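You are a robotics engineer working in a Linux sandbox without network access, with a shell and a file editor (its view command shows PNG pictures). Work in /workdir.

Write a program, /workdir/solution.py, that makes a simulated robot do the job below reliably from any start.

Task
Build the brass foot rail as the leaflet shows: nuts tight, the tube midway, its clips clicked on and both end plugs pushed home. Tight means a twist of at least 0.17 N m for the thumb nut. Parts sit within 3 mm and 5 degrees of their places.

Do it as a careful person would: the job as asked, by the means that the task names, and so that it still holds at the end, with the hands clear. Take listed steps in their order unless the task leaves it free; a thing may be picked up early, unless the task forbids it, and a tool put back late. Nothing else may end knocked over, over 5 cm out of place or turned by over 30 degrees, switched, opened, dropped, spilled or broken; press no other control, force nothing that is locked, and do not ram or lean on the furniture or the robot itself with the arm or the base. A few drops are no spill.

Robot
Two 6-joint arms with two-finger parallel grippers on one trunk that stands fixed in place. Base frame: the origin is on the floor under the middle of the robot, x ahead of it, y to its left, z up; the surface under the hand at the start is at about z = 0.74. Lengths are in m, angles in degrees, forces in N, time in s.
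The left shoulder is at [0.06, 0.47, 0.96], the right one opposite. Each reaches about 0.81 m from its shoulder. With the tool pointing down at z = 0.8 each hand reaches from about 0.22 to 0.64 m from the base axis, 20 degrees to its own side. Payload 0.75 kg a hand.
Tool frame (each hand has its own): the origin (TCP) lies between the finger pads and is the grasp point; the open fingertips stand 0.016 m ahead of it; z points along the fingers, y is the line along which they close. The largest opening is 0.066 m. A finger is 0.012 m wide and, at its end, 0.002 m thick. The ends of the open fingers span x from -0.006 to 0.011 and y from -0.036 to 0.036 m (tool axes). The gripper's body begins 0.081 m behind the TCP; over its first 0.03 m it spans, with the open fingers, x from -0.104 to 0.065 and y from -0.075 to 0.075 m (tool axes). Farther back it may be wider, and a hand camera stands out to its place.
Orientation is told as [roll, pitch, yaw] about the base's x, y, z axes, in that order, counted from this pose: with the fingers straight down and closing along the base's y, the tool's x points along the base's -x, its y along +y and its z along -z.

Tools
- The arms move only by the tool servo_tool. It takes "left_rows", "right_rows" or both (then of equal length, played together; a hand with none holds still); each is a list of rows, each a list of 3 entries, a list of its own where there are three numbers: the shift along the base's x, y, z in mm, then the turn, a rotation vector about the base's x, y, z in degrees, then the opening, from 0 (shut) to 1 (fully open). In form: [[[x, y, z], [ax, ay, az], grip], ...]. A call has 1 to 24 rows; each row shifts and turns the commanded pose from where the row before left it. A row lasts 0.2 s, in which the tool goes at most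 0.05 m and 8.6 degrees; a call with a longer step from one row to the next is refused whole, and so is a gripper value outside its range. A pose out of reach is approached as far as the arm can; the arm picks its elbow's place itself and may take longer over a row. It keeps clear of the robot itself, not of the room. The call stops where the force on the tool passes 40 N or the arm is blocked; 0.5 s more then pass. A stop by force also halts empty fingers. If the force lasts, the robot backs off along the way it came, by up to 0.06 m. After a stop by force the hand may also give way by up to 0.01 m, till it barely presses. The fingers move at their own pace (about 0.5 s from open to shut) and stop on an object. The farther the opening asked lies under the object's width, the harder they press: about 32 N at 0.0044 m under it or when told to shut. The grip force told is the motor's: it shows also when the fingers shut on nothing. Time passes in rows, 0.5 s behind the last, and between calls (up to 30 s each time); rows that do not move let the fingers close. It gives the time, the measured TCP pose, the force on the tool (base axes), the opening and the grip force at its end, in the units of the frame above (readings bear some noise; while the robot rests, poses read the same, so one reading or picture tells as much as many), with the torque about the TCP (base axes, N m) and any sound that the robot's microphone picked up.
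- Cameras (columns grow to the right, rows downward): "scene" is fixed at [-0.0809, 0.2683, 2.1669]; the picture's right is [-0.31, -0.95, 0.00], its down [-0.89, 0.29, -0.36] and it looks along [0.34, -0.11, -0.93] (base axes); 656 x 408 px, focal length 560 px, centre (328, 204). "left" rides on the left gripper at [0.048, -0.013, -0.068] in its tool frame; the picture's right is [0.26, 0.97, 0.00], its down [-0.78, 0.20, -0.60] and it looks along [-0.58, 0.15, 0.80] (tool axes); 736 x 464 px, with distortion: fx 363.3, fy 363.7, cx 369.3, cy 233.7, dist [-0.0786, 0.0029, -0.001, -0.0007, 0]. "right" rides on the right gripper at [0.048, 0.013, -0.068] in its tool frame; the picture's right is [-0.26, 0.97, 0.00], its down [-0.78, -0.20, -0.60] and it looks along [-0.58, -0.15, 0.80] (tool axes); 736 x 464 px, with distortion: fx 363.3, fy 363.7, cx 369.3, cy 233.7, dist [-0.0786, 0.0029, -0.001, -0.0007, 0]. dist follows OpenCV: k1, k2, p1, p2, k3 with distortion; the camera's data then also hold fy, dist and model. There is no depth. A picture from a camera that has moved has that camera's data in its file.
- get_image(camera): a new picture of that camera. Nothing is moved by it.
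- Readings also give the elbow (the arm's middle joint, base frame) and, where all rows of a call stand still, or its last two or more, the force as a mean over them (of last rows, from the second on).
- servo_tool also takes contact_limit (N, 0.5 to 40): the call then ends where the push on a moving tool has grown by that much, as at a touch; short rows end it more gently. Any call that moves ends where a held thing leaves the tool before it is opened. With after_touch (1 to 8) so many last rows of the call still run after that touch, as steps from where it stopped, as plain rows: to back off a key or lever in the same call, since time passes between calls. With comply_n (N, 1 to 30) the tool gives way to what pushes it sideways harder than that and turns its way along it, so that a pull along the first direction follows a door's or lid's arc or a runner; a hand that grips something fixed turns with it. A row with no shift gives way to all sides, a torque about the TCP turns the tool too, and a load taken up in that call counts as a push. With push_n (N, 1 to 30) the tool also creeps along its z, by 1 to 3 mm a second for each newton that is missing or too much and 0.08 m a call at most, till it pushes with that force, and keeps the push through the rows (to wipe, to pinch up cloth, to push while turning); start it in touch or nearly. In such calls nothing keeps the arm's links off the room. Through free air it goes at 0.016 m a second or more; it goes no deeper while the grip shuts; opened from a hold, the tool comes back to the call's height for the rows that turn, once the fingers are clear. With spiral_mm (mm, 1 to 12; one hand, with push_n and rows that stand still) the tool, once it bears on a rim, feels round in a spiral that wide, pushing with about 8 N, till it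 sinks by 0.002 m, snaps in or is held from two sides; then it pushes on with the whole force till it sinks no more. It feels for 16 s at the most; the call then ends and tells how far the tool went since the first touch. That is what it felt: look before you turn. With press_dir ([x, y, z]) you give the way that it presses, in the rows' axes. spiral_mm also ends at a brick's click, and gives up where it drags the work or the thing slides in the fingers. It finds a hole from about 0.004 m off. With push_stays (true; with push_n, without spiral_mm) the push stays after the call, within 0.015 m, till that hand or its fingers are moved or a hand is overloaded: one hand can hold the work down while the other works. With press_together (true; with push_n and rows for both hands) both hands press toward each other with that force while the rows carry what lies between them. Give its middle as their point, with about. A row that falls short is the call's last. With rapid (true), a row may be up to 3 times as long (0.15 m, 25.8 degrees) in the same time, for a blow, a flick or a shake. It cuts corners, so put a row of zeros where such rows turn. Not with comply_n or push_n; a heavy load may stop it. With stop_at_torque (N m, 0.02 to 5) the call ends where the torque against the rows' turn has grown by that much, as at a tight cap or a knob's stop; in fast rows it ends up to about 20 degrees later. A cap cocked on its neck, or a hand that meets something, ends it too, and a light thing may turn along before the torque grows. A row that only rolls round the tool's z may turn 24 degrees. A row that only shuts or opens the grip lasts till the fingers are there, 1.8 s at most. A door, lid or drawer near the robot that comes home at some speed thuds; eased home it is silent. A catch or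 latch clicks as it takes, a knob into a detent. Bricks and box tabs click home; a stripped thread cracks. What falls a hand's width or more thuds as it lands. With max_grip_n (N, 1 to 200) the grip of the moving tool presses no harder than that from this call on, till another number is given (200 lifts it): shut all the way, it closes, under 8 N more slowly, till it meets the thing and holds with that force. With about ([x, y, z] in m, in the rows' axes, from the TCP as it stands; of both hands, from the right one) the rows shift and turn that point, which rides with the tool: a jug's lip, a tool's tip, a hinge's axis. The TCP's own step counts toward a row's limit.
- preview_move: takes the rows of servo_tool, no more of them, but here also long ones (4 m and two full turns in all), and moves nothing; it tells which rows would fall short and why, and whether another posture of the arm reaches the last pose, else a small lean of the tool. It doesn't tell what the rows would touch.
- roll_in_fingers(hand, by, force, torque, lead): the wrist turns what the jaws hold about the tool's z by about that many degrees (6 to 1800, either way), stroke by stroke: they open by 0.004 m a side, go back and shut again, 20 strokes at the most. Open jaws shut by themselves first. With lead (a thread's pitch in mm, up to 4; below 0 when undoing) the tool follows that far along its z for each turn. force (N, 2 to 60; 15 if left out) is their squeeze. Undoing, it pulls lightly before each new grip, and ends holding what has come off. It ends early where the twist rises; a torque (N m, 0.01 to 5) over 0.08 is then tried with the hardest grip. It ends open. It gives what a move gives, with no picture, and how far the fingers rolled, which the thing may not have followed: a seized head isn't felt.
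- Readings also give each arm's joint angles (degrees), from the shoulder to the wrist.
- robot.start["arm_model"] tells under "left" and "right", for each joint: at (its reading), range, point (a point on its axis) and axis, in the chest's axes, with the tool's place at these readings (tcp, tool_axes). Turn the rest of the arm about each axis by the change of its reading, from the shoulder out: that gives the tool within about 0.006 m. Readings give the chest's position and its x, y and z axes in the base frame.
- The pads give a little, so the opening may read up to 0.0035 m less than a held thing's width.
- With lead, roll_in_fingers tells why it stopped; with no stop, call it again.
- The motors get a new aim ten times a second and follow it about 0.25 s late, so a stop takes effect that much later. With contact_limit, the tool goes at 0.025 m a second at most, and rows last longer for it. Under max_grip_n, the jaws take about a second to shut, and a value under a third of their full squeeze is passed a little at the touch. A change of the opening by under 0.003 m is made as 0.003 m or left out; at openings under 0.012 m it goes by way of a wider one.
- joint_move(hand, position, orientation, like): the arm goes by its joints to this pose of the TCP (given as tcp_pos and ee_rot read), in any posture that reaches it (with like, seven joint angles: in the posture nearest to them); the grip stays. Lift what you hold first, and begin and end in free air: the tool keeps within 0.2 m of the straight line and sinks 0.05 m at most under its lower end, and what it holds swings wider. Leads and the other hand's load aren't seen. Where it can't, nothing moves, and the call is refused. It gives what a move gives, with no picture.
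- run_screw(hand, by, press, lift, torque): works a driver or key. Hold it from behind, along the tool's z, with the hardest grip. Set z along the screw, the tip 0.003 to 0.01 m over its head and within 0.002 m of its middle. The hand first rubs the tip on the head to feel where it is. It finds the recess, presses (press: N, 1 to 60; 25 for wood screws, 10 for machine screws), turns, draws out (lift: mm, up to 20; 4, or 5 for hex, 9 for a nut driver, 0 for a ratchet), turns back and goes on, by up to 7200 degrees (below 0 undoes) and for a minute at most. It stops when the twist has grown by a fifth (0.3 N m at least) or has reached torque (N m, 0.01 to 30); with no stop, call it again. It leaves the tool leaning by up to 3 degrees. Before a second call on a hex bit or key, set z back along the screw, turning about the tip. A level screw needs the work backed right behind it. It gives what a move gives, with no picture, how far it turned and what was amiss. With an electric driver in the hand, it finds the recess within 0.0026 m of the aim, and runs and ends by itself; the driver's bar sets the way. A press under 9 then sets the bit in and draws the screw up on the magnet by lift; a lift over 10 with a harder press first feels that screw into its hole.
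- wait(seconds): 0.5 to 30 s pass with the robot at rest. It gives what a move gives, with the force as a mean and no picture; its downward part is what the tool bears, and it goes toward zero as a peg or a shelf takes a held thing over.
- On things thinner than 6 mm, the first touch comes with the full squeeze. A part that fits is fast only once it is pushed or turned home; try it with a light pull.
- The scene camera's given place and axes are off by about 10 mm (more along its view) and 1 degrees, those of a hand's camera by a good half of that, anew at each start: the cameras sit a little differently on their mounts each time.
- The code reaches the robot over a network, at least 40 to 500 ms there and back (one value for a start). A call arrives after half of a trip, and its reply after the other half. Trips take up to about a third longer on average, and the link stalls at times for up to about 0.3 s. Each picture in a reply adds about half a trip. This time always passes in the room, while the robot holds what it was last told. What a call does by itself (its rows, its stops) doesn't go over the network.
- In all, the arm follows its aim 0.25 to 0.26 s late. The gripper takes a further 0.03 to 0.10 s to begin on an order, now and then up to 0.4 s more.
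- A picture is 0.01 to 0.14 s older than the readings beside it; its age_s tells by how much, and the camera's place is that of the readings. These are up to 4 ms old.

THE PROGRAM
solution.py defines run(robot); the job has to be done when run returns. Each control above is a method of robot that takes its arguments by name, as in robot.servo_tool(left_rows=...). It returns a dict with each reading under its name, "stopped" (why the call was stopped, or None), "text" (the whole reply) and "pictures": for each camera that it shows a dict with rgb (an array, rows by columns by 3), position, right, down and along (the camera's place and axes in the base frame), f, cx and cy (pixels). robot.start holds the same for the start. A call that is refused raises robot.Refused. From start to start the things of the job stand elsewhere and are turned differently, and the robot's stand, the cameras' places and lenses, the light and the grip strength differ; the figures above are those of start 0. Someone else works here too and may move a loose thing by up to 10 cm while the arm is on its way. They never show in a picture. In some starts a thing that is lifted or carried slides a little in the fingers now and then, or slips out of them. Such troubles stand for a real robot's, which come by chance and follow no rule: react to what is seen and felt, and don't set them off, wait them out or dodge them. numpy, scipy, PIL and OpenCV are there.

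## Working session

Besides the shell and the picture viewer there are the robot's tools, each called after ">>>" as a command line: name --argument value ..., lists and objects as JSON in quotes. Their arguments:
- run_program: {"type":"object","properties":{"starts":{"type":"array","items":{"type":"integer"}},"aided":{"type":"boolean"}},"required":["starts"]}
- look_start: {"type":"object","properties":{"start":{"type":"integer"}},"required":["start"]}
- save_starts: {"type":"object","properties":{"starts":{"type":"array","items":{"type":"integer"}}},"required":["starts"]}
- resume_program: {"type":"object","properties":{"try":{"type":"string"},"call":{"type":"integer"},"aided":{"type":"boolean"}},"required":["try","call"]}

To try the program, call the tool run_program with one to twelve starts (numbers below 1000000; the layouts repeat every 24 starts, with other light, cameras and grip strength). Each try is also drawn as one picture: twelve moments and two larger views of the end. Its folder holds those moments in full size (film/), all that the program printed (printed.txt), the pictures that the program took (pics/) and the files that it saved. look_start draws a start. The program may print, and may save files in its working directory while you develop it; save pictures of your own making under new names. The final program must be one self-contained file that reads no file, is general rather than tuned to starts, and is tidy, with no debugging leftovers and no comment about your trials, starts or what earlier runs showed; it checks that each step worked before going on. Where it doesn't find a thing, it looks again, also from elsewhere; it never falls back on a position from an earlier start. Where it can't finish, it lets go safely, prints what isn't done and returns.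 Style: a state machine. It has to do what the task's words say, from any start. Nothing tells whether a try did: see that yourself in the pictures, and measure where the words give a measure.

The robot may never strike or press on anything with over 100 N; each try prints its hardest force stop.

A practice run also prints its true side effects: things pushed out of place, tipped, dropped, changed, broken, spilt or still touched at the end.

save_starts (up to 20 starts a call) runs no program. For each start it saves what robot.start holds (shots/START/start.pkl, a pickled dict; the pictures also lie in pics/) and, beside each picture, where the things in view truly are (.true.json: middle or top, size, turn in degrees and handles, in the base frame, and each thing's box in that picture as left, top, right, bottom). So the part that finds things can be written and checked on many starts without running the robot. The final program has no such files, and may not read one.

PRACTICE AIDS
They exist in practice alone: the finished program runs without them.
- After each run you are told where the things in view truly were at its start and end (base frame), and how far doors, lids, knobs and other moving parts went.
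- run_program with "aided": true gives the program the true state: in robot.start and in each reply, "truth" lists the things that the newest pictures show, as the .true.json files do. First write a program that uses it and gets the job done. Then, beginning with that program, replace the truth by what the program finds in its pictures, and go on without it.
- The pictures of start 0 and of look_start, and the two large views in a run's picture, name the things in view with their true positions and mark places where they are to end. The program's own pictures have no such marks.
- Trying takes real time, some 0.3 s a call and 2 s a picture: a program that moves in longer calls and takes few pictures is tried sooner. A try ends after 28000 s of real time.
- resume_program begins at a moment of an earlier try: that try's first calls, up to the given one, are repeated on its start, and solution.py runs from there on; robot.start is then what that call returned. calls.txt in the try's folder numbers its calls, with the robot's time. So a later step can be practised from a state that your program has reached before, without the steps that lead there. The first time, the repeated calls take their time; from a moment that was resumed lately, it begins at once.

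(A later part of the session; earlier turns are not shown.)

```bash
cd /workdir; cat src/00_head.py src/10_shapes.py src/12_kit.py
```

```text
"""Builds the brass foot rail: blocks, brackets, nuts, tube, clips, plugs.

All lengths are in metres and all angles in radians unless a name says otherwise.
Poses are 4 x 4 matrices. Every part's frame has its origin in the middle of its
underside as it first stands on the table.
"""
import itertools

import cv2
import numpy as np
from scipy.spatial.transform import Rotation

MM = 1e-3
DEG = np.pi / 180
TABLE_Z = 0.74
HANDS = ("left", "right")
EX, EY, EZ = np.eye(3)
TOOL_DOWN = np.diag([-1.0, 1.0, -1.0])


# ---------------------------------------------------------------- poses

def norm(v):
    return float(np.linalg.norm(v))


def unit(v):
    return v / np.maximum(np.linalg.norm(v, axis=-1, keepdims=True), 1e-12)


def turn(vector):
    return cv2.Rodrigues(np.asarray(vector, float))[0]


def turn_of(R):
    return Rotation.from_matrix(R).as_rotvec()


def pose(p=(0, 0, 0), R=None):
    T = np.eye(4)
    T[:3, 3] = p
    if R is not None:
        T[:3, :3] = R
    return T


def flat_pose(x, y, z, yaw):
    return pose((x, y, z), turn(EZ * yaw))


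def inv(T):
    return pose(-T[:3, :3].T @ T[:3, 3], T[:3, :3].T)


def carry(T, points):
    return np.asarray(points, float) @ T[:3, :3].T + T[:3, 3]


def shifted(T, shift):
    return pose(T[:3, 3] + shift, T[:3, :3])


def gap(A, B):
    """The shift and the turn, in the outer frame, that take pose A to pose B."""
    return np.r_[B[:3, 3] - A[:3, 3], turn_of(B[:3, :3] @ A[:3, :3].T)]


def moved(T, step):
    return pose(T[:3, 3] + step[:3], turn(step[3:]) @ T[:3, :3])


def yaw_of(T):
    return float(np.arctan2(T[1, 0], T[0, 0]))


def angle_between(a, b):
    return float(np.arccos(np.clip(unit(a) @ unit(b), -1, 1)))


# ---------------------------------------------------------------- shapes

TABLE, WALNUT, OAK, BRASS, STEEL, BLACK, PAPER, NOT_BLACK, ANY = range(9)


def loft(sections, caps=True):
    """The outward faces of a solid swept through equally long closed outlines."""
    s = np.asarray(sections, float)
    n = s.shape[1]
    faces = [np.array([a[j], a[(j + 1) % n], b[(j + 1) % n], b[j]])
             for a, b in zip(s, s[1:]) for j in range(n)]
    if caps:
        faces += [s[0][::-1], s[-1]]
    volume = sum(np.linalg.det(f[[0, i, i + 1]]) for f in faces for i in range(1, len(f) - 1))
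    return faces if volume > 0 else [f[::-1] for f in faces]


def box(x, y, z):
    return loft([[(x[0], y[0], level), (x[1], y[0], level), (x[1], y[1], level), (x[0], y[1], level)] for level in z])


def lathe(profile, at=(0, 0, 0), axis="z", span=(0, 360), sides=32):
    """A closed (radius, height) profile swept round an axis."""
    r, h = np.asarray(profile, float).T
    order = [0, 1, 2] if axis == "z" else [2, 0, 1]
    sections = [np.c_[r * np.cos(a), r * np.sin(a), h][:, order] + at
                for a in np.linspace(span[0] * DEG, span[1] * DEG, sides + 1)]
    return loft(sections, caps=span[1] - span[0] < 360)


def ring(inner, outer, low, high, **where):
    return lathe([(inner, low), (outer, low), (outer, high), (inner, high)], **where)


def hole(radius, x, z):
    return ring(0, radius, z - 0.02, z + 0.02, at=(x, 0, 0), sides=20), ANY


def thin_out(points, cell):
    return points[np.unique(points // cell, axis=0, return_index=True)[1]]


def solid_round(corners):
    """Middle and half size of the box round some corners, and its axis if a cylinder holds them too."""
    middle, half = (corners.max(0) + corners.min(0)) / 2, np.ptp(corners, axis=0) / 2
    for axis in (2, 0):
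        if np.hypot(*np.delete(corners - middle, axis, 1).T).max() < 1.02 * np.delete(half, axis).min():
            return middle, half, axis
    return middle, half, None


class Shape:
    """A mesh, given in millimetres, with sample points along all its edges."""

    def __init__(self, pieces, step=1.01, exact_above=-np.inf):
        triangles, stuff, samples = [], [], []
        for faces, material in pieces:
            edges = {}
            for face in faces:
                area = np.cross(face, np.roll(face, -1, 0)).sum(0)
                if norm(area) < 1e-6:
                    continue
                for i in range(1, len(face) - 1):
                    if norm(np.cross(face[i] - face[0], face[i + 1] - face[0])) > 1e-6:
                        triangles.append(face[[0, i, i + 1]])
                        stuff.append(material)
                for a, b in zip(face, np.roll(face, -1, 0)):
                    key = tuple(sorted([tuple(a.round(4)), tuple(b.round(4))]))
                    edges.setdefault(key, []).append(unit(area))
            for (a, b), normals in edges.items():
                a, b = np.array(a), np.array(b)
                if len(normals) != 2 or norm(b - a) < 0.3 or normals[0] @ normals[1] > 0.9999:
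                    continue
                count = max(1, round(norm(b - a) / step))
                samples += [np.r_[(a + (b - a) * (i + 0.5) / count) * MM, unit(b - a),
                                  normals[0], normals[1], material] for i in range(count)]
        self.triangles = np.array(triangles) * MM
        self.stuff, self.material = np.array(stuff), pieces[0][1]
        samples = np.array(samples)
        self.points, self.tangents, self.side_a, self.side_b = np.split(samples[:, :12], 4, 1)
        self.point_stuff = samples[:, 12].astype(int)
        self.sharp = (self.side_a * self.side_b).sum(1) < 0.75
        self.exact = self.points[:, 2] > exact_above * MM
        self.corners = np.unique(self.triangles.reshape(-1, 3).round(6), axis=0)
        self.low, self.high = self.corners.min(0), self.corners.max(0)
        self.middle = (self.low + self.high) / 2
        self.radius = norm(self.high - self.low) / 2
        self.solids = [solid_round(np.vstack(faces) * MM) for faces, material in pieces if material != ANY]
        self.hull = thin_out(np.r_[self.corners, self.points], 5 * MM)

    def distance(self, points):
        """How far points in the shape's frame are from the boxes and cylinders round its pieces."""
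        least = np.full(len(points), np.inf)
        for middle, half, axis in self.solids:
            out = np.abs(points - middle) - half
            if axis is not None:
                across = [i for i in range(3) if i != axis]
                out = np.c_[out[:, axis], np.hypot(*(points - middle)[:, across].T) - half[across[0]]]
            least = np.minimum(least, np.sqrt((np.maximum(out, 0) ** 2).sum(1)) + np.minimum(out.max(1), 0))
        return least

    def cast(self, origin, rays):
        """Distance to the first face along each unit ray, and that face's material."""
        depth, stuff = np.full(len(rays), np.inf), np.full(len(rays), ANY)
        to_middle = self.middle - origin
        near = np.flatnonzero(to_middle @ to_middle - (rays @ to_middle) ** 2 < self.radius ** 2)
        a, b, c = np.moveaxis(self.triangles - origin, 1, 0)
        normal = np.cross(b - a, c - a)
        front = np.flatnonzero((normal * a).sum(1) < 0)
        if len(near) and len(front):
            a, b, c, normal = a[front], b[front], c[front], normal[front]
            d = rays[near]
            i, j = np.nonzero((d @ np.cross(a, b).T <= 0) & (d @ np.cross(b, c).T <= 0)
                              & (d @ np.cross(c, a).T <= 0))
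            t = (normal[j] * a[j]).sum(1) / (normal[j] * d[i]).sum(1)
            order = np.argsort(-t)
            depth[near[i[order]]] = t[order]
            stuff[near[i[order]]] = self.stuff[front[j[order]]]
        return depth, stuff


BOTH = (-1, 1)


def board_shape():
    stud = [(0, 19.9), (2.85, 19.9), (2.85, 58.4), (2.15, 59.7), (0, 59.7)]
    return Shape([(box((-229.8, 229.8), (-54.8, 54.8), (0, 19.9)), WALNUT)]
                 + [(lathe(stud, at=(x, 0, 0), sides=16), STEEL) for x in (-185, -85, 85, 185)]
                 + [(box((-12, 12), (s * 54.8, s * 77), (0, 1.5)), STEEL) for s in BOTH], step=1.51)


def block_shape():
    return Shape([(box((-70, 70), (-24.9, 24.9), (0, 18.1)), OAK)] + [hole(3.7, s * 50, 18.1) for s in BOTH])


def bracket_shape():
    post = [(0, 4.7), (16, 4.7), (10.6, 8.5), (10.6, 29.6), (0, 29.6)]
    return Shape([(box((-64, 64), (-19.9, 19.9), (0, 4.7)), BRASS), (lathe(post, sides=24), BRASS),
                  (ring(19.4, 24.4, -11.8, 11.8, at=(0, 0, 52), axis="x", span=(180, 360), sides=16), BRASS)]
                 + [(box((s * 8.2, s * 11.8), (t * 23.4, t * 27.7), (41.5, 51.9)), BRASS) for s in BOTH for t in BOTH]
                 + [hole(3.6, s * 50, 4.7) for s in BOTH])


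def nut_shape():
    return Shape([(ring(0, 10.8, 0, 12, sides=24), STEEL), hole(3.2, 0, 12)])


def tube_shape():
    return Shape([(ring(16.5, 19, -220, 220, at=(0, 0, 19), axis="x", sides=48), BRASS)], step=3.01)


def clip_shape():
    return Shape([(ring(19.7, 24.6, -11.8, 11.8, at=(0, 0, 9.7), axis="x", span=(0, 180), sides=16), BRASS)]
                 + [(box((-7.3, 7.3), (s * 23.4, s * 28), (0, 17.4)), BRASS) for s in BOTH])


def plug_shape():
    dome = [(19 * np.cos(a), 35.2 + 9.8 * np.sin(a)) for a in np.linspace(0, np.pi / 2, 7)]
    return Shape([(lathe([(0, 0), (14.15, 0), (15.6, 3), (15.6, 26.7), (19, 26.7)] + dome), BRASS)])


def finger_shape(side):
    cuts = [(15.2, -1.05, 8.95, 8.95, 1.16, -0.27, -0.27), (-18.8, -12.4, 15.4, 16, 15.7, 2.7, 3.4),
            (-45, -25, 30, 30, 22, 4, 4), (-62, -25, 32, 32, 24, 4, 4)]
    sections = [[(back, side * pad_back, z), (pad_front, side * pad, z), (front, side * outer, z), (back, side * outer, z)]
                for z, back, pad_front, front, outer, pad_back, pad in cuts]
    return Shape([(loft(sections), BLACK)], exact_above=-17)


def leaflet_shape():
    """The leaning leaflet; the hands also keep out of the room behind it, where its prop stands."""
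    shape = Shape([(loft([[(x, 96, 0), (x, -37, 265), (x, -38, 265), (x, 95, 0)] for x in (-210, 210)]), PAPER)], step=5.01)
    shape.solids = [(np.array([0, -z / 4, z + 5]) * MM, np.array([210, 96 - z / 4, 5]) * MM, None) for z in range(0, 265, 10)]
    shape.low[1] = -0.096
    return shape


def tube_rests_shape():
    return Shape([(box((s * 125, s * 155), (-32, 32), (0, 22)), OAK) for s in BOTH], step=5.01)


def trunk_shape():
    """The slab that carries the arms, from the chest."""
    return Shape([(box((-300, 184), (-640, 640), (-260, -121)), BLACK)], step=100)


SHAPES = {"board": board_shape(), "block": block_shape(), "bracket": bracket_shape(), "nut": nut_shape(),
          "tube": tube_shape(), "clip": clip_shape(), "plug": plug_shape(), "leaflet": leaflet_shape(),
          "tube rests": tube_rests_shape(), "trunk": trunk_shape(), "finger+": finger_shape(1), "finger-": finger_shape(-1)}
KIT = {"block": 2, "bracket": 2, "nut": 4, "tube": 1, "clip": 2, "plug": 2}
ROUND = ("nut", "plug")
WEIGHT = {"block": 0.9, "bracket": 2.8, "nut": 0.3, "tube": 3.6, "clip": 0.7, "plug": 2.4}

# Heights over the table, and places along the board and the tube.
BOARD_TOP, BLOCK_Z, BRACKET_Z, PLATE_Z, THREAD_Z, STUD_TOP, AXIS_Z = np.array([20, 22.3, 40.7, 45.4, 52, 60, 92.6]) * MM
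PAIR_X, STUD_X = 0.135, (-0.185, -0.085, 0.085, 0.185)
TUBE_HALF, TUBE_RADIUS, SPIGOT, PLUG_HEIGHT, CLIP_AXIS, CLIP_TOP = np.array([220, 19, 26.7, 45, 9.7, 34.3]) * MM
```

```bash
cd /workdir; cat src/20_picture.py src/30_model.py src/35_find.py
```

```text
# ---------------------------------------------------------------- pictures

def step_up(x, low, high):
    return np.clip((x - low) / (high - low), 0, 1)


class Picture:
    """One camera picture, its lens and, per pixel, how well each material fits."""

    def __init__(self, data, camera):
        self.camera = camera
        self.rgb = data["rgb"].astype(np.float32)
        self.height, self.width = self.rgb.shape[:2]
        self.focal = np.array([data["f"], data.get("fy", data["f"])], float)
        self.centre = np.array([data["cx"], data["cy"]], float) - 0.5
        self.dist = np.asarray(data.get("dist", np.zeros(5)), float)
        self.material, self.shadow, self.edges = None, None, {}

    def project(self, points):
        """Pixels of points in the camera's frame; far outside for points out of view."""
        z = np.maximum(points[:, 2], 1e-4)
        x, y = points[:, 0] / z, points[:, 1] / z
        k1, k2, p1, p2, k3 = self.dist
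        r2 = np.minimum(x * x + y * y, 2.5)
        gain = 1 + r2 * (k1 + r2 * (k2 + r2 * k3))
        return np.c_[x * gain + 2 * p1 * x * y + p2 * (r2 + 2 * x * x),
                     y * gain + 2 * p2 * x * y + p1 * (r2 + 2 * y * y)] * self.focal + self.centre

    def rays(self, pixels):
        flat = (np.asarray(pixels, float).reshape(-1, 1, 2) - self.centre) / self.focal
        flat = cv2.undistortPoints(flat, np.eye(3), self.dist)[:, 0]
        return unit(np.c_[flat, np.ones(len(flat))])

    def grid(self, cell):
        columns, rows = (np.arange(size // cell) * cell + (cell - 1) / 2 for size in (self.width, self.height))
        return np.stack(np.meshgrid(columns, rows), -1).reshape(-1, 2)

    def inside(self, pixels, margin=0):
        return ((pixels >= margin) & (pixels <= np.array([self.width, self.height]) - 1 - margin)).all(-1)

    def sort_colours(self, on_table):
        """Tells the materials by their hue against that of the table, seen at these pixels."""
        smooth = cv2.GaussianBlur(self.rgb, (0, 0), 0.9)
        level = np.log(smooth + 6)
        light, red, yellow = level.mean(2), level[..., 0] - level[..., 1], level[..., 1] - level[..., 2]
        u, v = on_table.astype(int).T
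        seen = np.c_[light[v, u], red[v, u], yellow[v, u]]
        wood = (seen[:, 0] > 4.0) & (seen[:, 2] > 0.09) & (seen[:, 2] < 0.45)
        usual = np.array([4.7, 0.15, 0.24])
        if wood.sum() > 20:
            usual = np.median(seen[wood], 0)
            usual = np.median(seen[wood & (np.abs(seen[:, 2] - usual[2]) <= 0.07)].tolist() + [usual], 0)
        light, red, yellow = (level - np.float32(base) for level, base in zip((light, red, yellow), usual))
        glare = step_up(smooth[..., 0], 225, 245) * step_up(-red, 0.0, 0.05)
        self.shadow = shadow = step_up(-light, 0.7, 1.2)
        table = np.maximum(step_up(-np.hypot(red, yellow), -0.13, -0.07), 0.7 * shadow)
        walnut = np.maximum(step_up(-yellow, 0.06, 0.13) * step_up(-light, -0.1, 0.2) * step_up(red, -0.1, -0.04),
                            0.7 * shadow)
        oak = step_up(yellow + red, 0.08, 0.16) * step_up(-yellow, -0.5, -0.35) * step_up(red, 0.0, 0.05) * (1 - 0.7 * shadow)
        brass = np.maximum(step_up(yellow, 0.07, 0.16) * (1 - 0.3 * shadow), glare)
        steel = step_up(-red, 0.03, 0.07) * step_up(-yellow, 0.09, 0.16) * step_up(light, -1.1, -0.7)
        black = step_up(-light, 0.2, 0.6) * step_up(-yellow, 0.03, 0.12)
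        paper = step_up(light, 0.08, 0.22) * step_up(-yellow, 0.08, 0.15)
        self.material = np.stack([(255 * m).astype(np.uint8)
                                  for m in (table, walnut, oak, brass, steel, black, paper, 1 - black, np.ones_like(light))])

    def share(self, layer, pixels, maps=None):
        """How well each pixel fits the material given for it, or its value in a layer of other maps."""
        u = np.clip(pixels[..., 0] + 0.5, 0, self.width - 1).astype(int)
        v = np.clip(pixels[..., 1] + 0.5, 0, self.height - 1).astype(int)
        return (self.material if maps is None else maps)[layer, v, u] * np.float32(1 / 255)

    def edge_maps(self, pace):
        """For eight directions across an edge, how clear an edge lies within half a pace of each pixel."""
        size = 2 * int(pace / 2) + 1
        if not self.edges:
            smooth = cv2.GaussianBlur(self.rgb, (0, 0), 0.8)
            slopes = [cv2.Sobel(smooth, -1, *axis, scale=0.25) for axis in ((1, 0), (0, 1))]
            mix = np.float32([[1 / 3, 1, 0.58], [1 / 3, -1, 0.58], [1 / 3, 0, -1.15]])
            u, v = (slope @ mix for slope in slopes)
            uu, uv, vv = ((a * b) @ np.ones(3, np.float32) for a, b in ((u, u), (u, v), (v, v)))
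            strength = np.sqrt(np.hypot(uu - vv, 2 * uv))
            clear = np.tanh(np.maximum(strength - 2.5, 0) / (6 + 0.08 * (smooth @ mix[:, 0])))
            clear *= step_up(strength / (cv2.dilate(strength, np.ones((5, 5), np.uint8)) + 1e-3), 0.4, 0.8)
            direction = np.arctan2(2 * uv, uu - vv)
            self.edges[1] = np.array([(255 * clear * step_up(np.cos(direction - np.float32(k * np.pi / 4)), 0.3, 0.85)).astype(np.uint8)
                                      for k in range(8)])
        if size not in self.edges:
            self.edges[size] = np.array([cv2.dilate(m, np.ones((size, size), np.uint8)) for m in self.edges[1]])
        return self.edges[size]

    def edges_across(self, outline, reach):
        """The best few colour edges along each outline normal: offsets and their merits."""
        offsets = np.arange(-reach - 1.5, reach + 1.6, 0.5)
        normal = outline.normal[:, None]
        line = outline.pixels[:, None] + offsets[None, :, None] * normal
        along = normal[..., ::-1] * [1, -1]
        colour = sum(cv2.remap(self.rgb, (line + k * along).astype(np.float32), None, cv2.INTER_LINEAR,
                               borderMode=cv2.BORDER_REPLICATE) for k in (-1.5, -0.5, 0.5, 1.5)) / 4
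        change = colour[:, 4:] - colour[:, :-4]
        grey = change.mean(2)
        strength = np.sqrt(grey ** 2 + 2 * ((change - grey[..., None]) ** 2).sum(2))
        before, middle, after = strength[:, :-2], strength[:, 1:-1], strength[:, 2:]
        line, level = line[:, 3:-3], colour[:, 3:-3].mean(2)
        merit = np.tanh(np.maximum(middle - 2.5, 0) / (6 + 0.08 * level))
        merit *= (middle >= before) & (middle > after) & self.inside(line, 2)
        merit *= 0.25 + 0.75 * self.share(outline.inner[:, None], line - 2.2 * normal)
        merit *= 0.25 + 0.75 * self.share(outline.outer[:, None], line + 2.2 * normal)
        exact = offsets[3:-3] + 0.25 * (after - before) / np.maximum(2 * middle - before - after, 1e-6)
        best = np.argsort(-merit, 1)[:, :6]
        return np.take_along_axis(exact, best, 1), np.take_along_axis(merit, best, 1)


# ---------------------------------------------------------------- the estimate of where everything is

class Frame:
    """A pose, relative to its parent, whose error is a part of the model's state."""

    def __init__(self, model, size=6, shape=None):
        self.model, self.shape = model, shape
        self.index = model.grow(size)
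        self.basis = np.eye(6, size)
        self.parent, self.base = None, np.eye(4)

    def put(self, base, spread, parent=None):
        """Starts the estimate anew; spread is in mm and degrees, in the parent's axes."""
        self.base, self.parent = base, parent
        self.model.x[self.index] = 0
        self.model.P[self.index] = 0
        self.model.P[:, self.index] = 0
        self.loosen(spread)

    def loosen(self, spread):
        i = self.index[:6]
        self.model.P[i, i] += (np.asarray(spread, float) * np.repeat([MM, DEG], 3)) ** 2

    @property
    def local(self):
        return moved(self.base, self.basis @ self.model.x[self.index])

    @property
    def T(self):
        return self.local if self.parent is None else self.parent.T @ self.local

    @property
    def p(self):
        return self.T[:3, 3]

    def slopes(self, points, directions):
        """How far points riding on this frame go along the directions, per unit of state."""
        J = np.zeros((len(points), len(self.model.x)))
        frame = self
        while frame is not None:
            R = np.eye(3) if frame.parent is None else frame.parent.T[:3, :3]
            J[:, frame.index] += np.c_[directions @ R, np.cross(points - frame.p, directions) @ R] @ frame.basis
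            frame = frame.parent
        return J


class Outline:
    """The edge points of one body that a picture should show."""

    def __init__(self, picture, body, others, spacing):
        shape, T = body.shape, body.T
        self.picture, self.body = picture, body
        to_camera = inv(picture.camera.T) @ T
        eye = inv(to_camera)[:3, 3]
        view = unit(eye - shape.points)
        a, b = (shape.side_a * view).sum(1), (shape.side_b * view).sum(1)
        rim = (a > 0) != (b > 0)
        k = np.flatnonzero((rim | (shape.sharp & (np.minimum(a, b) > 0.08))) & shape.exact)
        local = carry(to_camera, shape.points[k])
        pixels = picture.project(local)
        keep = picture.inside(pixels, 4) & (local[:, 2] > 0.02)
        k, local, pixels = k[keep], local[keep], pixels[keep]
        outward = unit(shape.side_a[k] + shape.side_b[k])
        ahead = picture.project(local + shape.tangents[k] @ to_camera[:3, :3].T * 1e-4) - pixels
        normal = unit(ahead[:, ::-1] * [1, -1])
        aside = picture.project(local + outward @ to_camera[:3, :3].T * 1e-4) - pixels
        normal *= np.where((normal * aside).sum(1) < 0, -1, 1)[:, None]
        cell = np.c_[pixels // spacing, np.arctan2(normal[:, 1], normal[:, 0]) // 0.8, rim[k]]
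        first = np.unique(cell, axis=0, return_index=True)[1]
        first = first[np.linalg.norm(ahead[first], axis=1) * local[first, 2] > 0.25e-4 * picture.focal[0]]
        k, self.pixels, self.normal = k[first], pixels[first], normal[first]
        self.k, self.points, self.rim = k, shape.points[k], rim[k]
        self.inner, self.outer = shape.point_stuff[k], np.full(len(k), ANY)
        if len(k):
            self.drop_hidden(carry(T, self.points + outward[first] * 2e-4), others)
        self.weight = np.where(self.rim, 1.0, 0.5)

    def drop_hidden(self, probes, others):
        picture = self.picture
        camera = picture.camera.T
        eye = camera[:3, 3]
        far = np.linalg.norm(probes - eye, axis=1)
        rays = np.r_[unit(probes - eye), picture.rays(self.pixels + 3 * self.normal) @ camera[:3, :3].T,
                     picture.rays(self.pixels - 2 * self.normal) @ camera[:3, :3].T]
        depth, stuff, who = (part.reshape(3, -1) for part in cast(others, eye, rays))
        foreign = who[1:] != id(self.body)
        keep = (depth[0] > far - 1e-4) & ~(foreign & (depth[1:] < far - 0.02)).any(0)
        self.outer = np.where(self.rim | (depth[1] < far + 0.01), stuff[1], ANY)
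        if self.body.shape.material == BLACK:
            self.outer[self.outer != BLACK] = NOT_BLACK
        self.inner = np.where(depth[2] < far + 0.01, stuff[2], ANY)
        for name in ("k", "points", "pixels", "normal", "rim", "inner", "outer"):
            setattr(self, name, getattr(self, name)[keep])

    def suits(self, k, shifts, pace):
        """How well the edges at points k and the colours on both their sides agree, for each set of pixel shifts."""
        picture, normal = self.picture, self.normal[k]
        pixels = self.pixels[k].astype(np.float32) + shifts
        off = (max(2.2, 0.7 * pace) * normal).astype(np.float32)
        direction = np.round(np.arctan2(normal[:, 1], normal[:, 0]) * 8 / np.pi).astype(int) % 8
        fit = 2 * picture.share(direction, pixels, picture.edge_maps(pace))
        for own, other, at in ((self.inner[k], self.outer[k], pixels - off), (self.outer[k], self.inner[k], pixels + off)):
            fit = fit + picture.share(own, at) * (own != ANY) - 0.5 * picture.share(other, at) * (other != ANY) * (other != own)
        return (fit * picture.inside(pixels)).mean(1)

    def now(self):
        """The pixels at the present estimate."""
        return self.picture.project(carry(inv(self.picture.camera.T) @ self.body.T, self.points))

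    def slopes(self, normal):
        camera = self.picture.camera
        T = camera.T
        points = carry(self.body.T, self.points)
        local = carry(inv(T), points)
        pixels = self.picture.project(local)
        gradient = np.stack([((self.picture.project(local + e * 1e-5) - pixels) * normal).sum(1)
                             for e in np.eye(3)], 1) @ T[:3, :3].T * 1e5
        return self.body.slopes(points, gradient) - camera.slopes(points, gradient)


def cast(bodies, eye, rays):
    """Distance to and material of what each ray meets first: a body or the table's plane."""
    depth = np.where(rays[:, 2] < -1e-3, (TABLE_Z - 3e-4 - eye[2]) / np.minimum(rays[:, 2], -1e-3), 9.0)
    stuff = np.where(on_table(eye + rays * depth[:, None]), TABLE, ANY)
    who = np.full(len(rays), -1)
    for body in bodies:
        T = body.T
        d, s = body.shape.cast(carry(inv(T), eye), rays @ T[:3, :3])
        stuff = np.where(d < depth, s, stuff)
        who = np.where(d < depth, id(body), who)
        depth = np.minimum(d, depth)
    return depth, stuff, who


def on_table(points):
    return (points[..., 0] > 0.2) & (points[..., 0] < 0.82) & (np.abs(points[..., 1]) < 0.63)


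class Model:
    """A Kalman filter over the poses of hands, cameras and parts, updated by picture edges."""

    def __init__(self):
        self.x, self.P, self.spare = np.zeros(0), np.zeros((0, 0)), []

    def grow(self, size):
        if size == 6 and self.spare:
            return self.spare.pop()
        self.x, self.P = np.pad(self.x, (0, size)), np.pad(self.P, (0, size))
        return np.arange(len(self.x) - size, len(self.x))

    def solve(self, start, J, residual, weight):
        """One Gauss-Newton step from the present state, with the prior at start."""
        A = (J * weight[:, None]).T @ J
        b = J.T @ (weight * (residual + J @ (self.x - start)))
        self.x = start + np.linalg.solve(np.eye(len(b)) + self.P @ A, self.P @ b)
        return A

    def slide(self, outline, start):
        """Moves the estimate to where a shifted, turned and scaled outline suits the colours best."""
        k = np.flatnonzero(outline.rim | (outline.inner != outline.outer))
        if len(k) < 12:
            return None
        J = [outline.slopes(np.tile(e, (len(outline.points), 1))) for e in np.eye(2)]
        middle = outline.pixels.mean(0)
        arm = outline.pixels - middle
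        size = np.sqrt((arm ** 2).sum(1).mean())
        modes = [(1 + 0 * arm[:, 0], 0 * arm[:, 0]), (0 * arm[:, 0], 1 + 0 * arm[:, 0]),
                 (-arm[:, 1] / size, arm[:, 0] / size), (arm[:, 0] / size, arm[:, 1] / size)]
        rows = np.array([(a @ J[0] + b @ J[1]) / len(arm) for a, b in modes])
        sigma = np.sqrt(np.einsum("ij,jk,ik->i", rows, self.P, rows))
        if sigma.max() < 2:
            return None
        k = k[np.linspace(0, len(k) - 1, min(len(k), 90)).astype(int)]
        field = np.array(modes, np.float32).transpose(0, 2, 1)
        best, reach = np.zeros((1, 4)), np.minimum(3 * sigma, [90, 90, 0.3 * size, 0.2 * size])
        pace = float(np.clip(reach[:2].max() / 10, 1.5, max(size / 5, 1.5)))
        while True:
            counts = np.minimum(reach / pace + 0.3, [22, 22, 2, 1] if reach[:2].max() > 3 * pace else 2).astype(int)
            steps = pace * np.array(list(itertools.product(*[range(-n, n + 1) for n in counts])))
            grid = (best[:, None] + steps).reshape(-1, 4)
            score = np.concatenate([outline.suits(k, np.tensordot(part, field[:, k], 1), pace)
                                    for part in np.array_split(grid.astype(np.float32), 1 + len(grid) // 2000)])
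            score -= 0.015 * ((grid / np.maximum(sigma, 1)) ** 2).sum(1)
            if pace <= 1.5:
                return outline, outline.pixels + np.tensordot(grid[score.argmax()], field, 1)
            best = []
            while len(best) < 3 and score.max() > -9:
                best.append(grid[score.argmax()])
                score[np.abs(grid - best[-1])[:, :2].max(1) < 1.5 * pace] = -9
            best, reach, pace = np.array(best), np.minimum(3 * sigma, pace), max(pace / 2.5, 1.5)

    def follow(self, start, aims):
        for _ in range(3):
            J, residual, weight = [], [], []
            for outline, aim in aims:
                for axis, e in enumerate(np.eye(2)):
                    J.append(outline.slopes(np.tile(e, (len(aim), 1))))
                    residual.append((aim - outline.now())[:, axis])
                    weight.append(np.full(len(aim), 1.0 / len(aim)))
            self.solve(start, np.vstack(J), np.concatenate(residual), np.concatenate(weight))

    def fit(self, views, bodies, search=True):
        """Updates the state by the edges of (picture, body) pairs; gives each pair's share of edges found."""
        start = self.x.copy()
        aims = []
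        for picture, body in views if search else ():
            aim = self.slide(Outline(picture, body, bodies, 5), start)
            if aim:
                aims.append(aim)
                self.follow(start, aims)
        A, found = 0, []
        for reach, sigmas in ((12, (5, 4, 3, 2.5)), (6, (2.5, 2, 1.5, 1.2)), (3.5, (1.0, 0.8, 0.7, 0.7))):
            outlines = [Outline(picture, body, bodies, 4) for picture, body in views]
            used = [o for o in outlines if len(o.points) >= 6]
            if not used:
                return [0.0] * len(views)
            for o in used:
                o.offsets, o.merits = o.picture.edges_across(o, reach)
                o.J = o.slopes(o.normal)
            for sigma in sigmas:
                residual, weight = [], []
                for o in used:
                    miss = o.offsets - ((o.now() - o.pixels) * o.normal).sum(1)[:, None]
                    like = o.merits ** 2 * np.exp(-0.5 * (miss / sigma) ** 2)
                    total = like.sum(1)
                    residual.append((like * miss).sum(1) / (total + 1e-9))
                    trust = total / (total + 0.15) * o.weight
                    weight.append(trust / max(sigma, 1.0) ** 2 * min(1.0, 100 / o.weight.sum()))
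                    o.found = float(trust.sum() / o.weight.sum())
                A = self.solve(start, np.vstack([o.J for o in used]), np.concatenate(residual), np.concatenate(weight))
            found = [o.found if o in used else 0.0 for o in outlines]
        P = np.linalg.solve(np.eye(len(self.x)) + self.P @ A, self.P)
        self.P = (P + P.T) / 2
        return found


# ---------------------------------------------------------------- finding parts

def lying(kind, tip=(0, 0, 0), rise=0.0):
    """The pose of a part that lies on the table, tipped over by a turn given in degrees."""
    R = turn(np.array(tip) * DEG)
    return pose((0, 0, TABLE_Z + rise - (SHAPES[kind].corners @ R.T)[:, 2].min()), R)


def silhouette(picture, shape, T, scale):
    """The mask of a shape at pose T, scaled, and the picture's pixel at the mask's corner."""
    pixels = picture.project(carry(inv(picture.camera.T) @ T, shape.triangles.reshape(-1, 3))).clip(-2000, 3000)
    corner = pixels.min(0) - 5 / scale
    mask = np.zeros(np.ceil((pixels.max(0) - corner) * scale + 6).astype(int)[::-1], np.uint8)
    corners = np.round((pixels - corner) * scale * 16).astype(np.int32).reshape(-1, 3, 2)
    a, b = corners[:, 1] - corners[:, 0], corners[:, 2] - corners[:, 0]
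    for triangle in corners[a[:, 0] * b[:, 1] < a[:, 1] * b[:, 0]]:
        cv2.fillConvexPoly(mask, triangle, 1, cv2.LINE_8, 4)
    return mask, corner


def patch(size):
    return cv2.getStructuringElement(cv2.MORPH_ELLIPSE, (size, size))


def on_plane(picture, pixels, z):
    T = picture.camera.T
    rays = picture.rays(pixels) @ T[:3, :3].T
    return T[:3, 3] + rays * ((z - T[2, 3]) / np.minimum(rays[:, 2], -1e-3))[:, None]


def match_shape(picture, shape, rest, yaws, pixel, reach, evidence, seen):
    """The pose near a pixel at which the shape, lying as at rest, covers the evidence best."""
    middle = carry(rest, shape.middle)
    spot = on_plane(picture, [pixel], middle[2])[0]
    distance = norm(spot - picture.camera.p)
    span = 2 * shape.radius * picture.focal[0] / distance
    if not 4 < span < 1200:
        return 0.0, rest
    scale = min(1.0, max(48, 24 * shape.radius / np.sort(shape.high - shape.low)[1]) / span)
    half = int((0.8 * span + reach) * scale) + 12
    corner = np.asarray(pixel) - half / scale
    warp = np.array([[scale, 0, -corner[0] * scale], [0, scale, -corner[1] * scale]])
    blur = max(1, int(1 / scale))
    evidence, seen = (cv2.warpAffine(cv2.blur(m, (blur, blur)), warp, (2 * half, 2 * half))
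                      for m in (evidence * seen, seen))
    best = 0.0, rest
    for yaw in yaws:
        T = flat_pose(spot[0], spot[1], 0, yaw) @ shifted(rest, (-middle[0], -middle[1], 0))
        inner, origin = silhouette(picture, shape, T, scale)
        if max(inner.shape) >= 2 * half:
            continue
        border = (cv2.dilate(inner, np.ones((7, 7), np.uint8)) - inner).astype(np.float32)
        inner = cv2.blur(inner.astype(np.float32), (3, 3)) * inner
        inner = np.clip(2 * inner - 1, 0, 1)
        hit, known, spill = (cv2.matchTemplate(a, b, cv2.TM_CCORR)
                             for a, b in ((evidence, inner), (seen, inner), (evidence, border)))
        score = hit / (0.75 * known + 0.25 * inner.sum() + spill * (0.6 * inner.sum() / border.sum() + 0.3))
        _, top, _, at = cv2.minMaxLoc(score)
        if top > best[0]:
            place = on_plane(picture, [pixel + corner + np.array(at) / scale - origin], middle[2])[0]
            best = top, shifted(T, place - spot)
    return best


class Expected:
    """What a picture should show by the present estimate, and where it shows the bare table or board."""

    CELL = 4

    def __init__(self, picture, bodies):
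        self.picture = picture
        self.grid = picture.grid(self.CELL)
        T = picture.camera.T
        _, self.stuff, self.who = cast(bodies, T[:3, 3], picture.rays(self.grid) @ T[:3, :3].T)
        self.bare = cv2.erode(self.spread(np.isin(self.stuff, (TABLE, WALNUT))), patch(11))
        self.clear = cv2.erode(self.spread(~np.isin(self.stuff, (BLACK, PAPER))), patch(11))

    def spread(self, cells):
        picture = self.picture
        cells = cells.reshape(picture.height // self.CELL, -1).astype(np.float32)
        return cv2.resize(cells, (picture.width, picture.height), interpolation=cv2.INTER_NEAREST)

    def in_view(self, shape, T):
        """The share of a shape that is neither outside the picture nor behind the fingers or the leaflet."""
        pixels = self.picture.project(carry(inv(self.picture.camera.T) @ T, shape.hull))
        u, v = pixels[self.picture.inside(pixels, 3)].astype(int).T
        return self.clear[v, u].sum() / len(pixels)

    def presence(self, body):
        """The share of a body's pixels, those in deep shadow left out, that have its colour."""
        pixels = self.grid[self.who == id(body)]
        lit = 1 - self.picture.shadow[tuple(pixels[:, ::-1].astype(int).T)]
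        return self.picture.share(body.shape.material, pixels) @ lit / lit.sum() if lit.sum() > 5 else np.nan


def sightings(picture, expected, tips):
    """(Score, kind, pose) of each part that explains a patch of colour where table or board should be bare."""
    colours = picture.material * np.float32(1 / 255)
    on_board, found = expected.spread(expected.stuff == WALNUT), []
    seen = expected.bare * (1 - 0.7 * picture.shadow * (1 - on_board))
    for materials in ((OAK, BRASS), (STEEL,)):
        mask = (colours[list(materials)].max(0) * expected.bare > 0.5).astype(np.uint8)
        mask = cv2.morphologyEx(cv2.morphologyEx(mask, cv2.MORPH_CLOSE, patch(3)), cv2.MORPH_OPEN, patch(5))
        _, labels, stats, middles = cv2.connectedComponentsWithStats(mask)
        for label in range(1, len(stats)):
            (*_, width, height, area), middle = stats[label], middles[label]
            area *= (norm(on_plane(picture, [middle], TABLE_Z + 0.015)[0] - picture.camera.p) / picture.focal[0]) ** 2
            rise = BOARD_TOP * (on_board[labels == label].mean() > 0.8)
            options = []
            for kind, tip in tips:
                shape = SHAPES[kind]
                sides = np.sort(shape.high - shape.low)
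                if shape.material in materials and 0.25 * sides[0] * sides[2] < area < 8 * sides[1] * sides[2]:
                    yaws = np.arange(0, 360 if any(tip) else 1 if kind in ROUND else 180, min(20, 0.7 / shape.radius))
                    score, T = match_shape(picture, shape, lying(kind, tip, rise), yaws * DEG, middle, max(width, height) / 3,
                                           colours[shape.material], seen)
                    options.append((score - 0.03 * any(tip), kind, T))
            found += sorted(options, key=lambda option: -option[0])[:2]
    return sorted(found, key=lambda option: -option[0])
```

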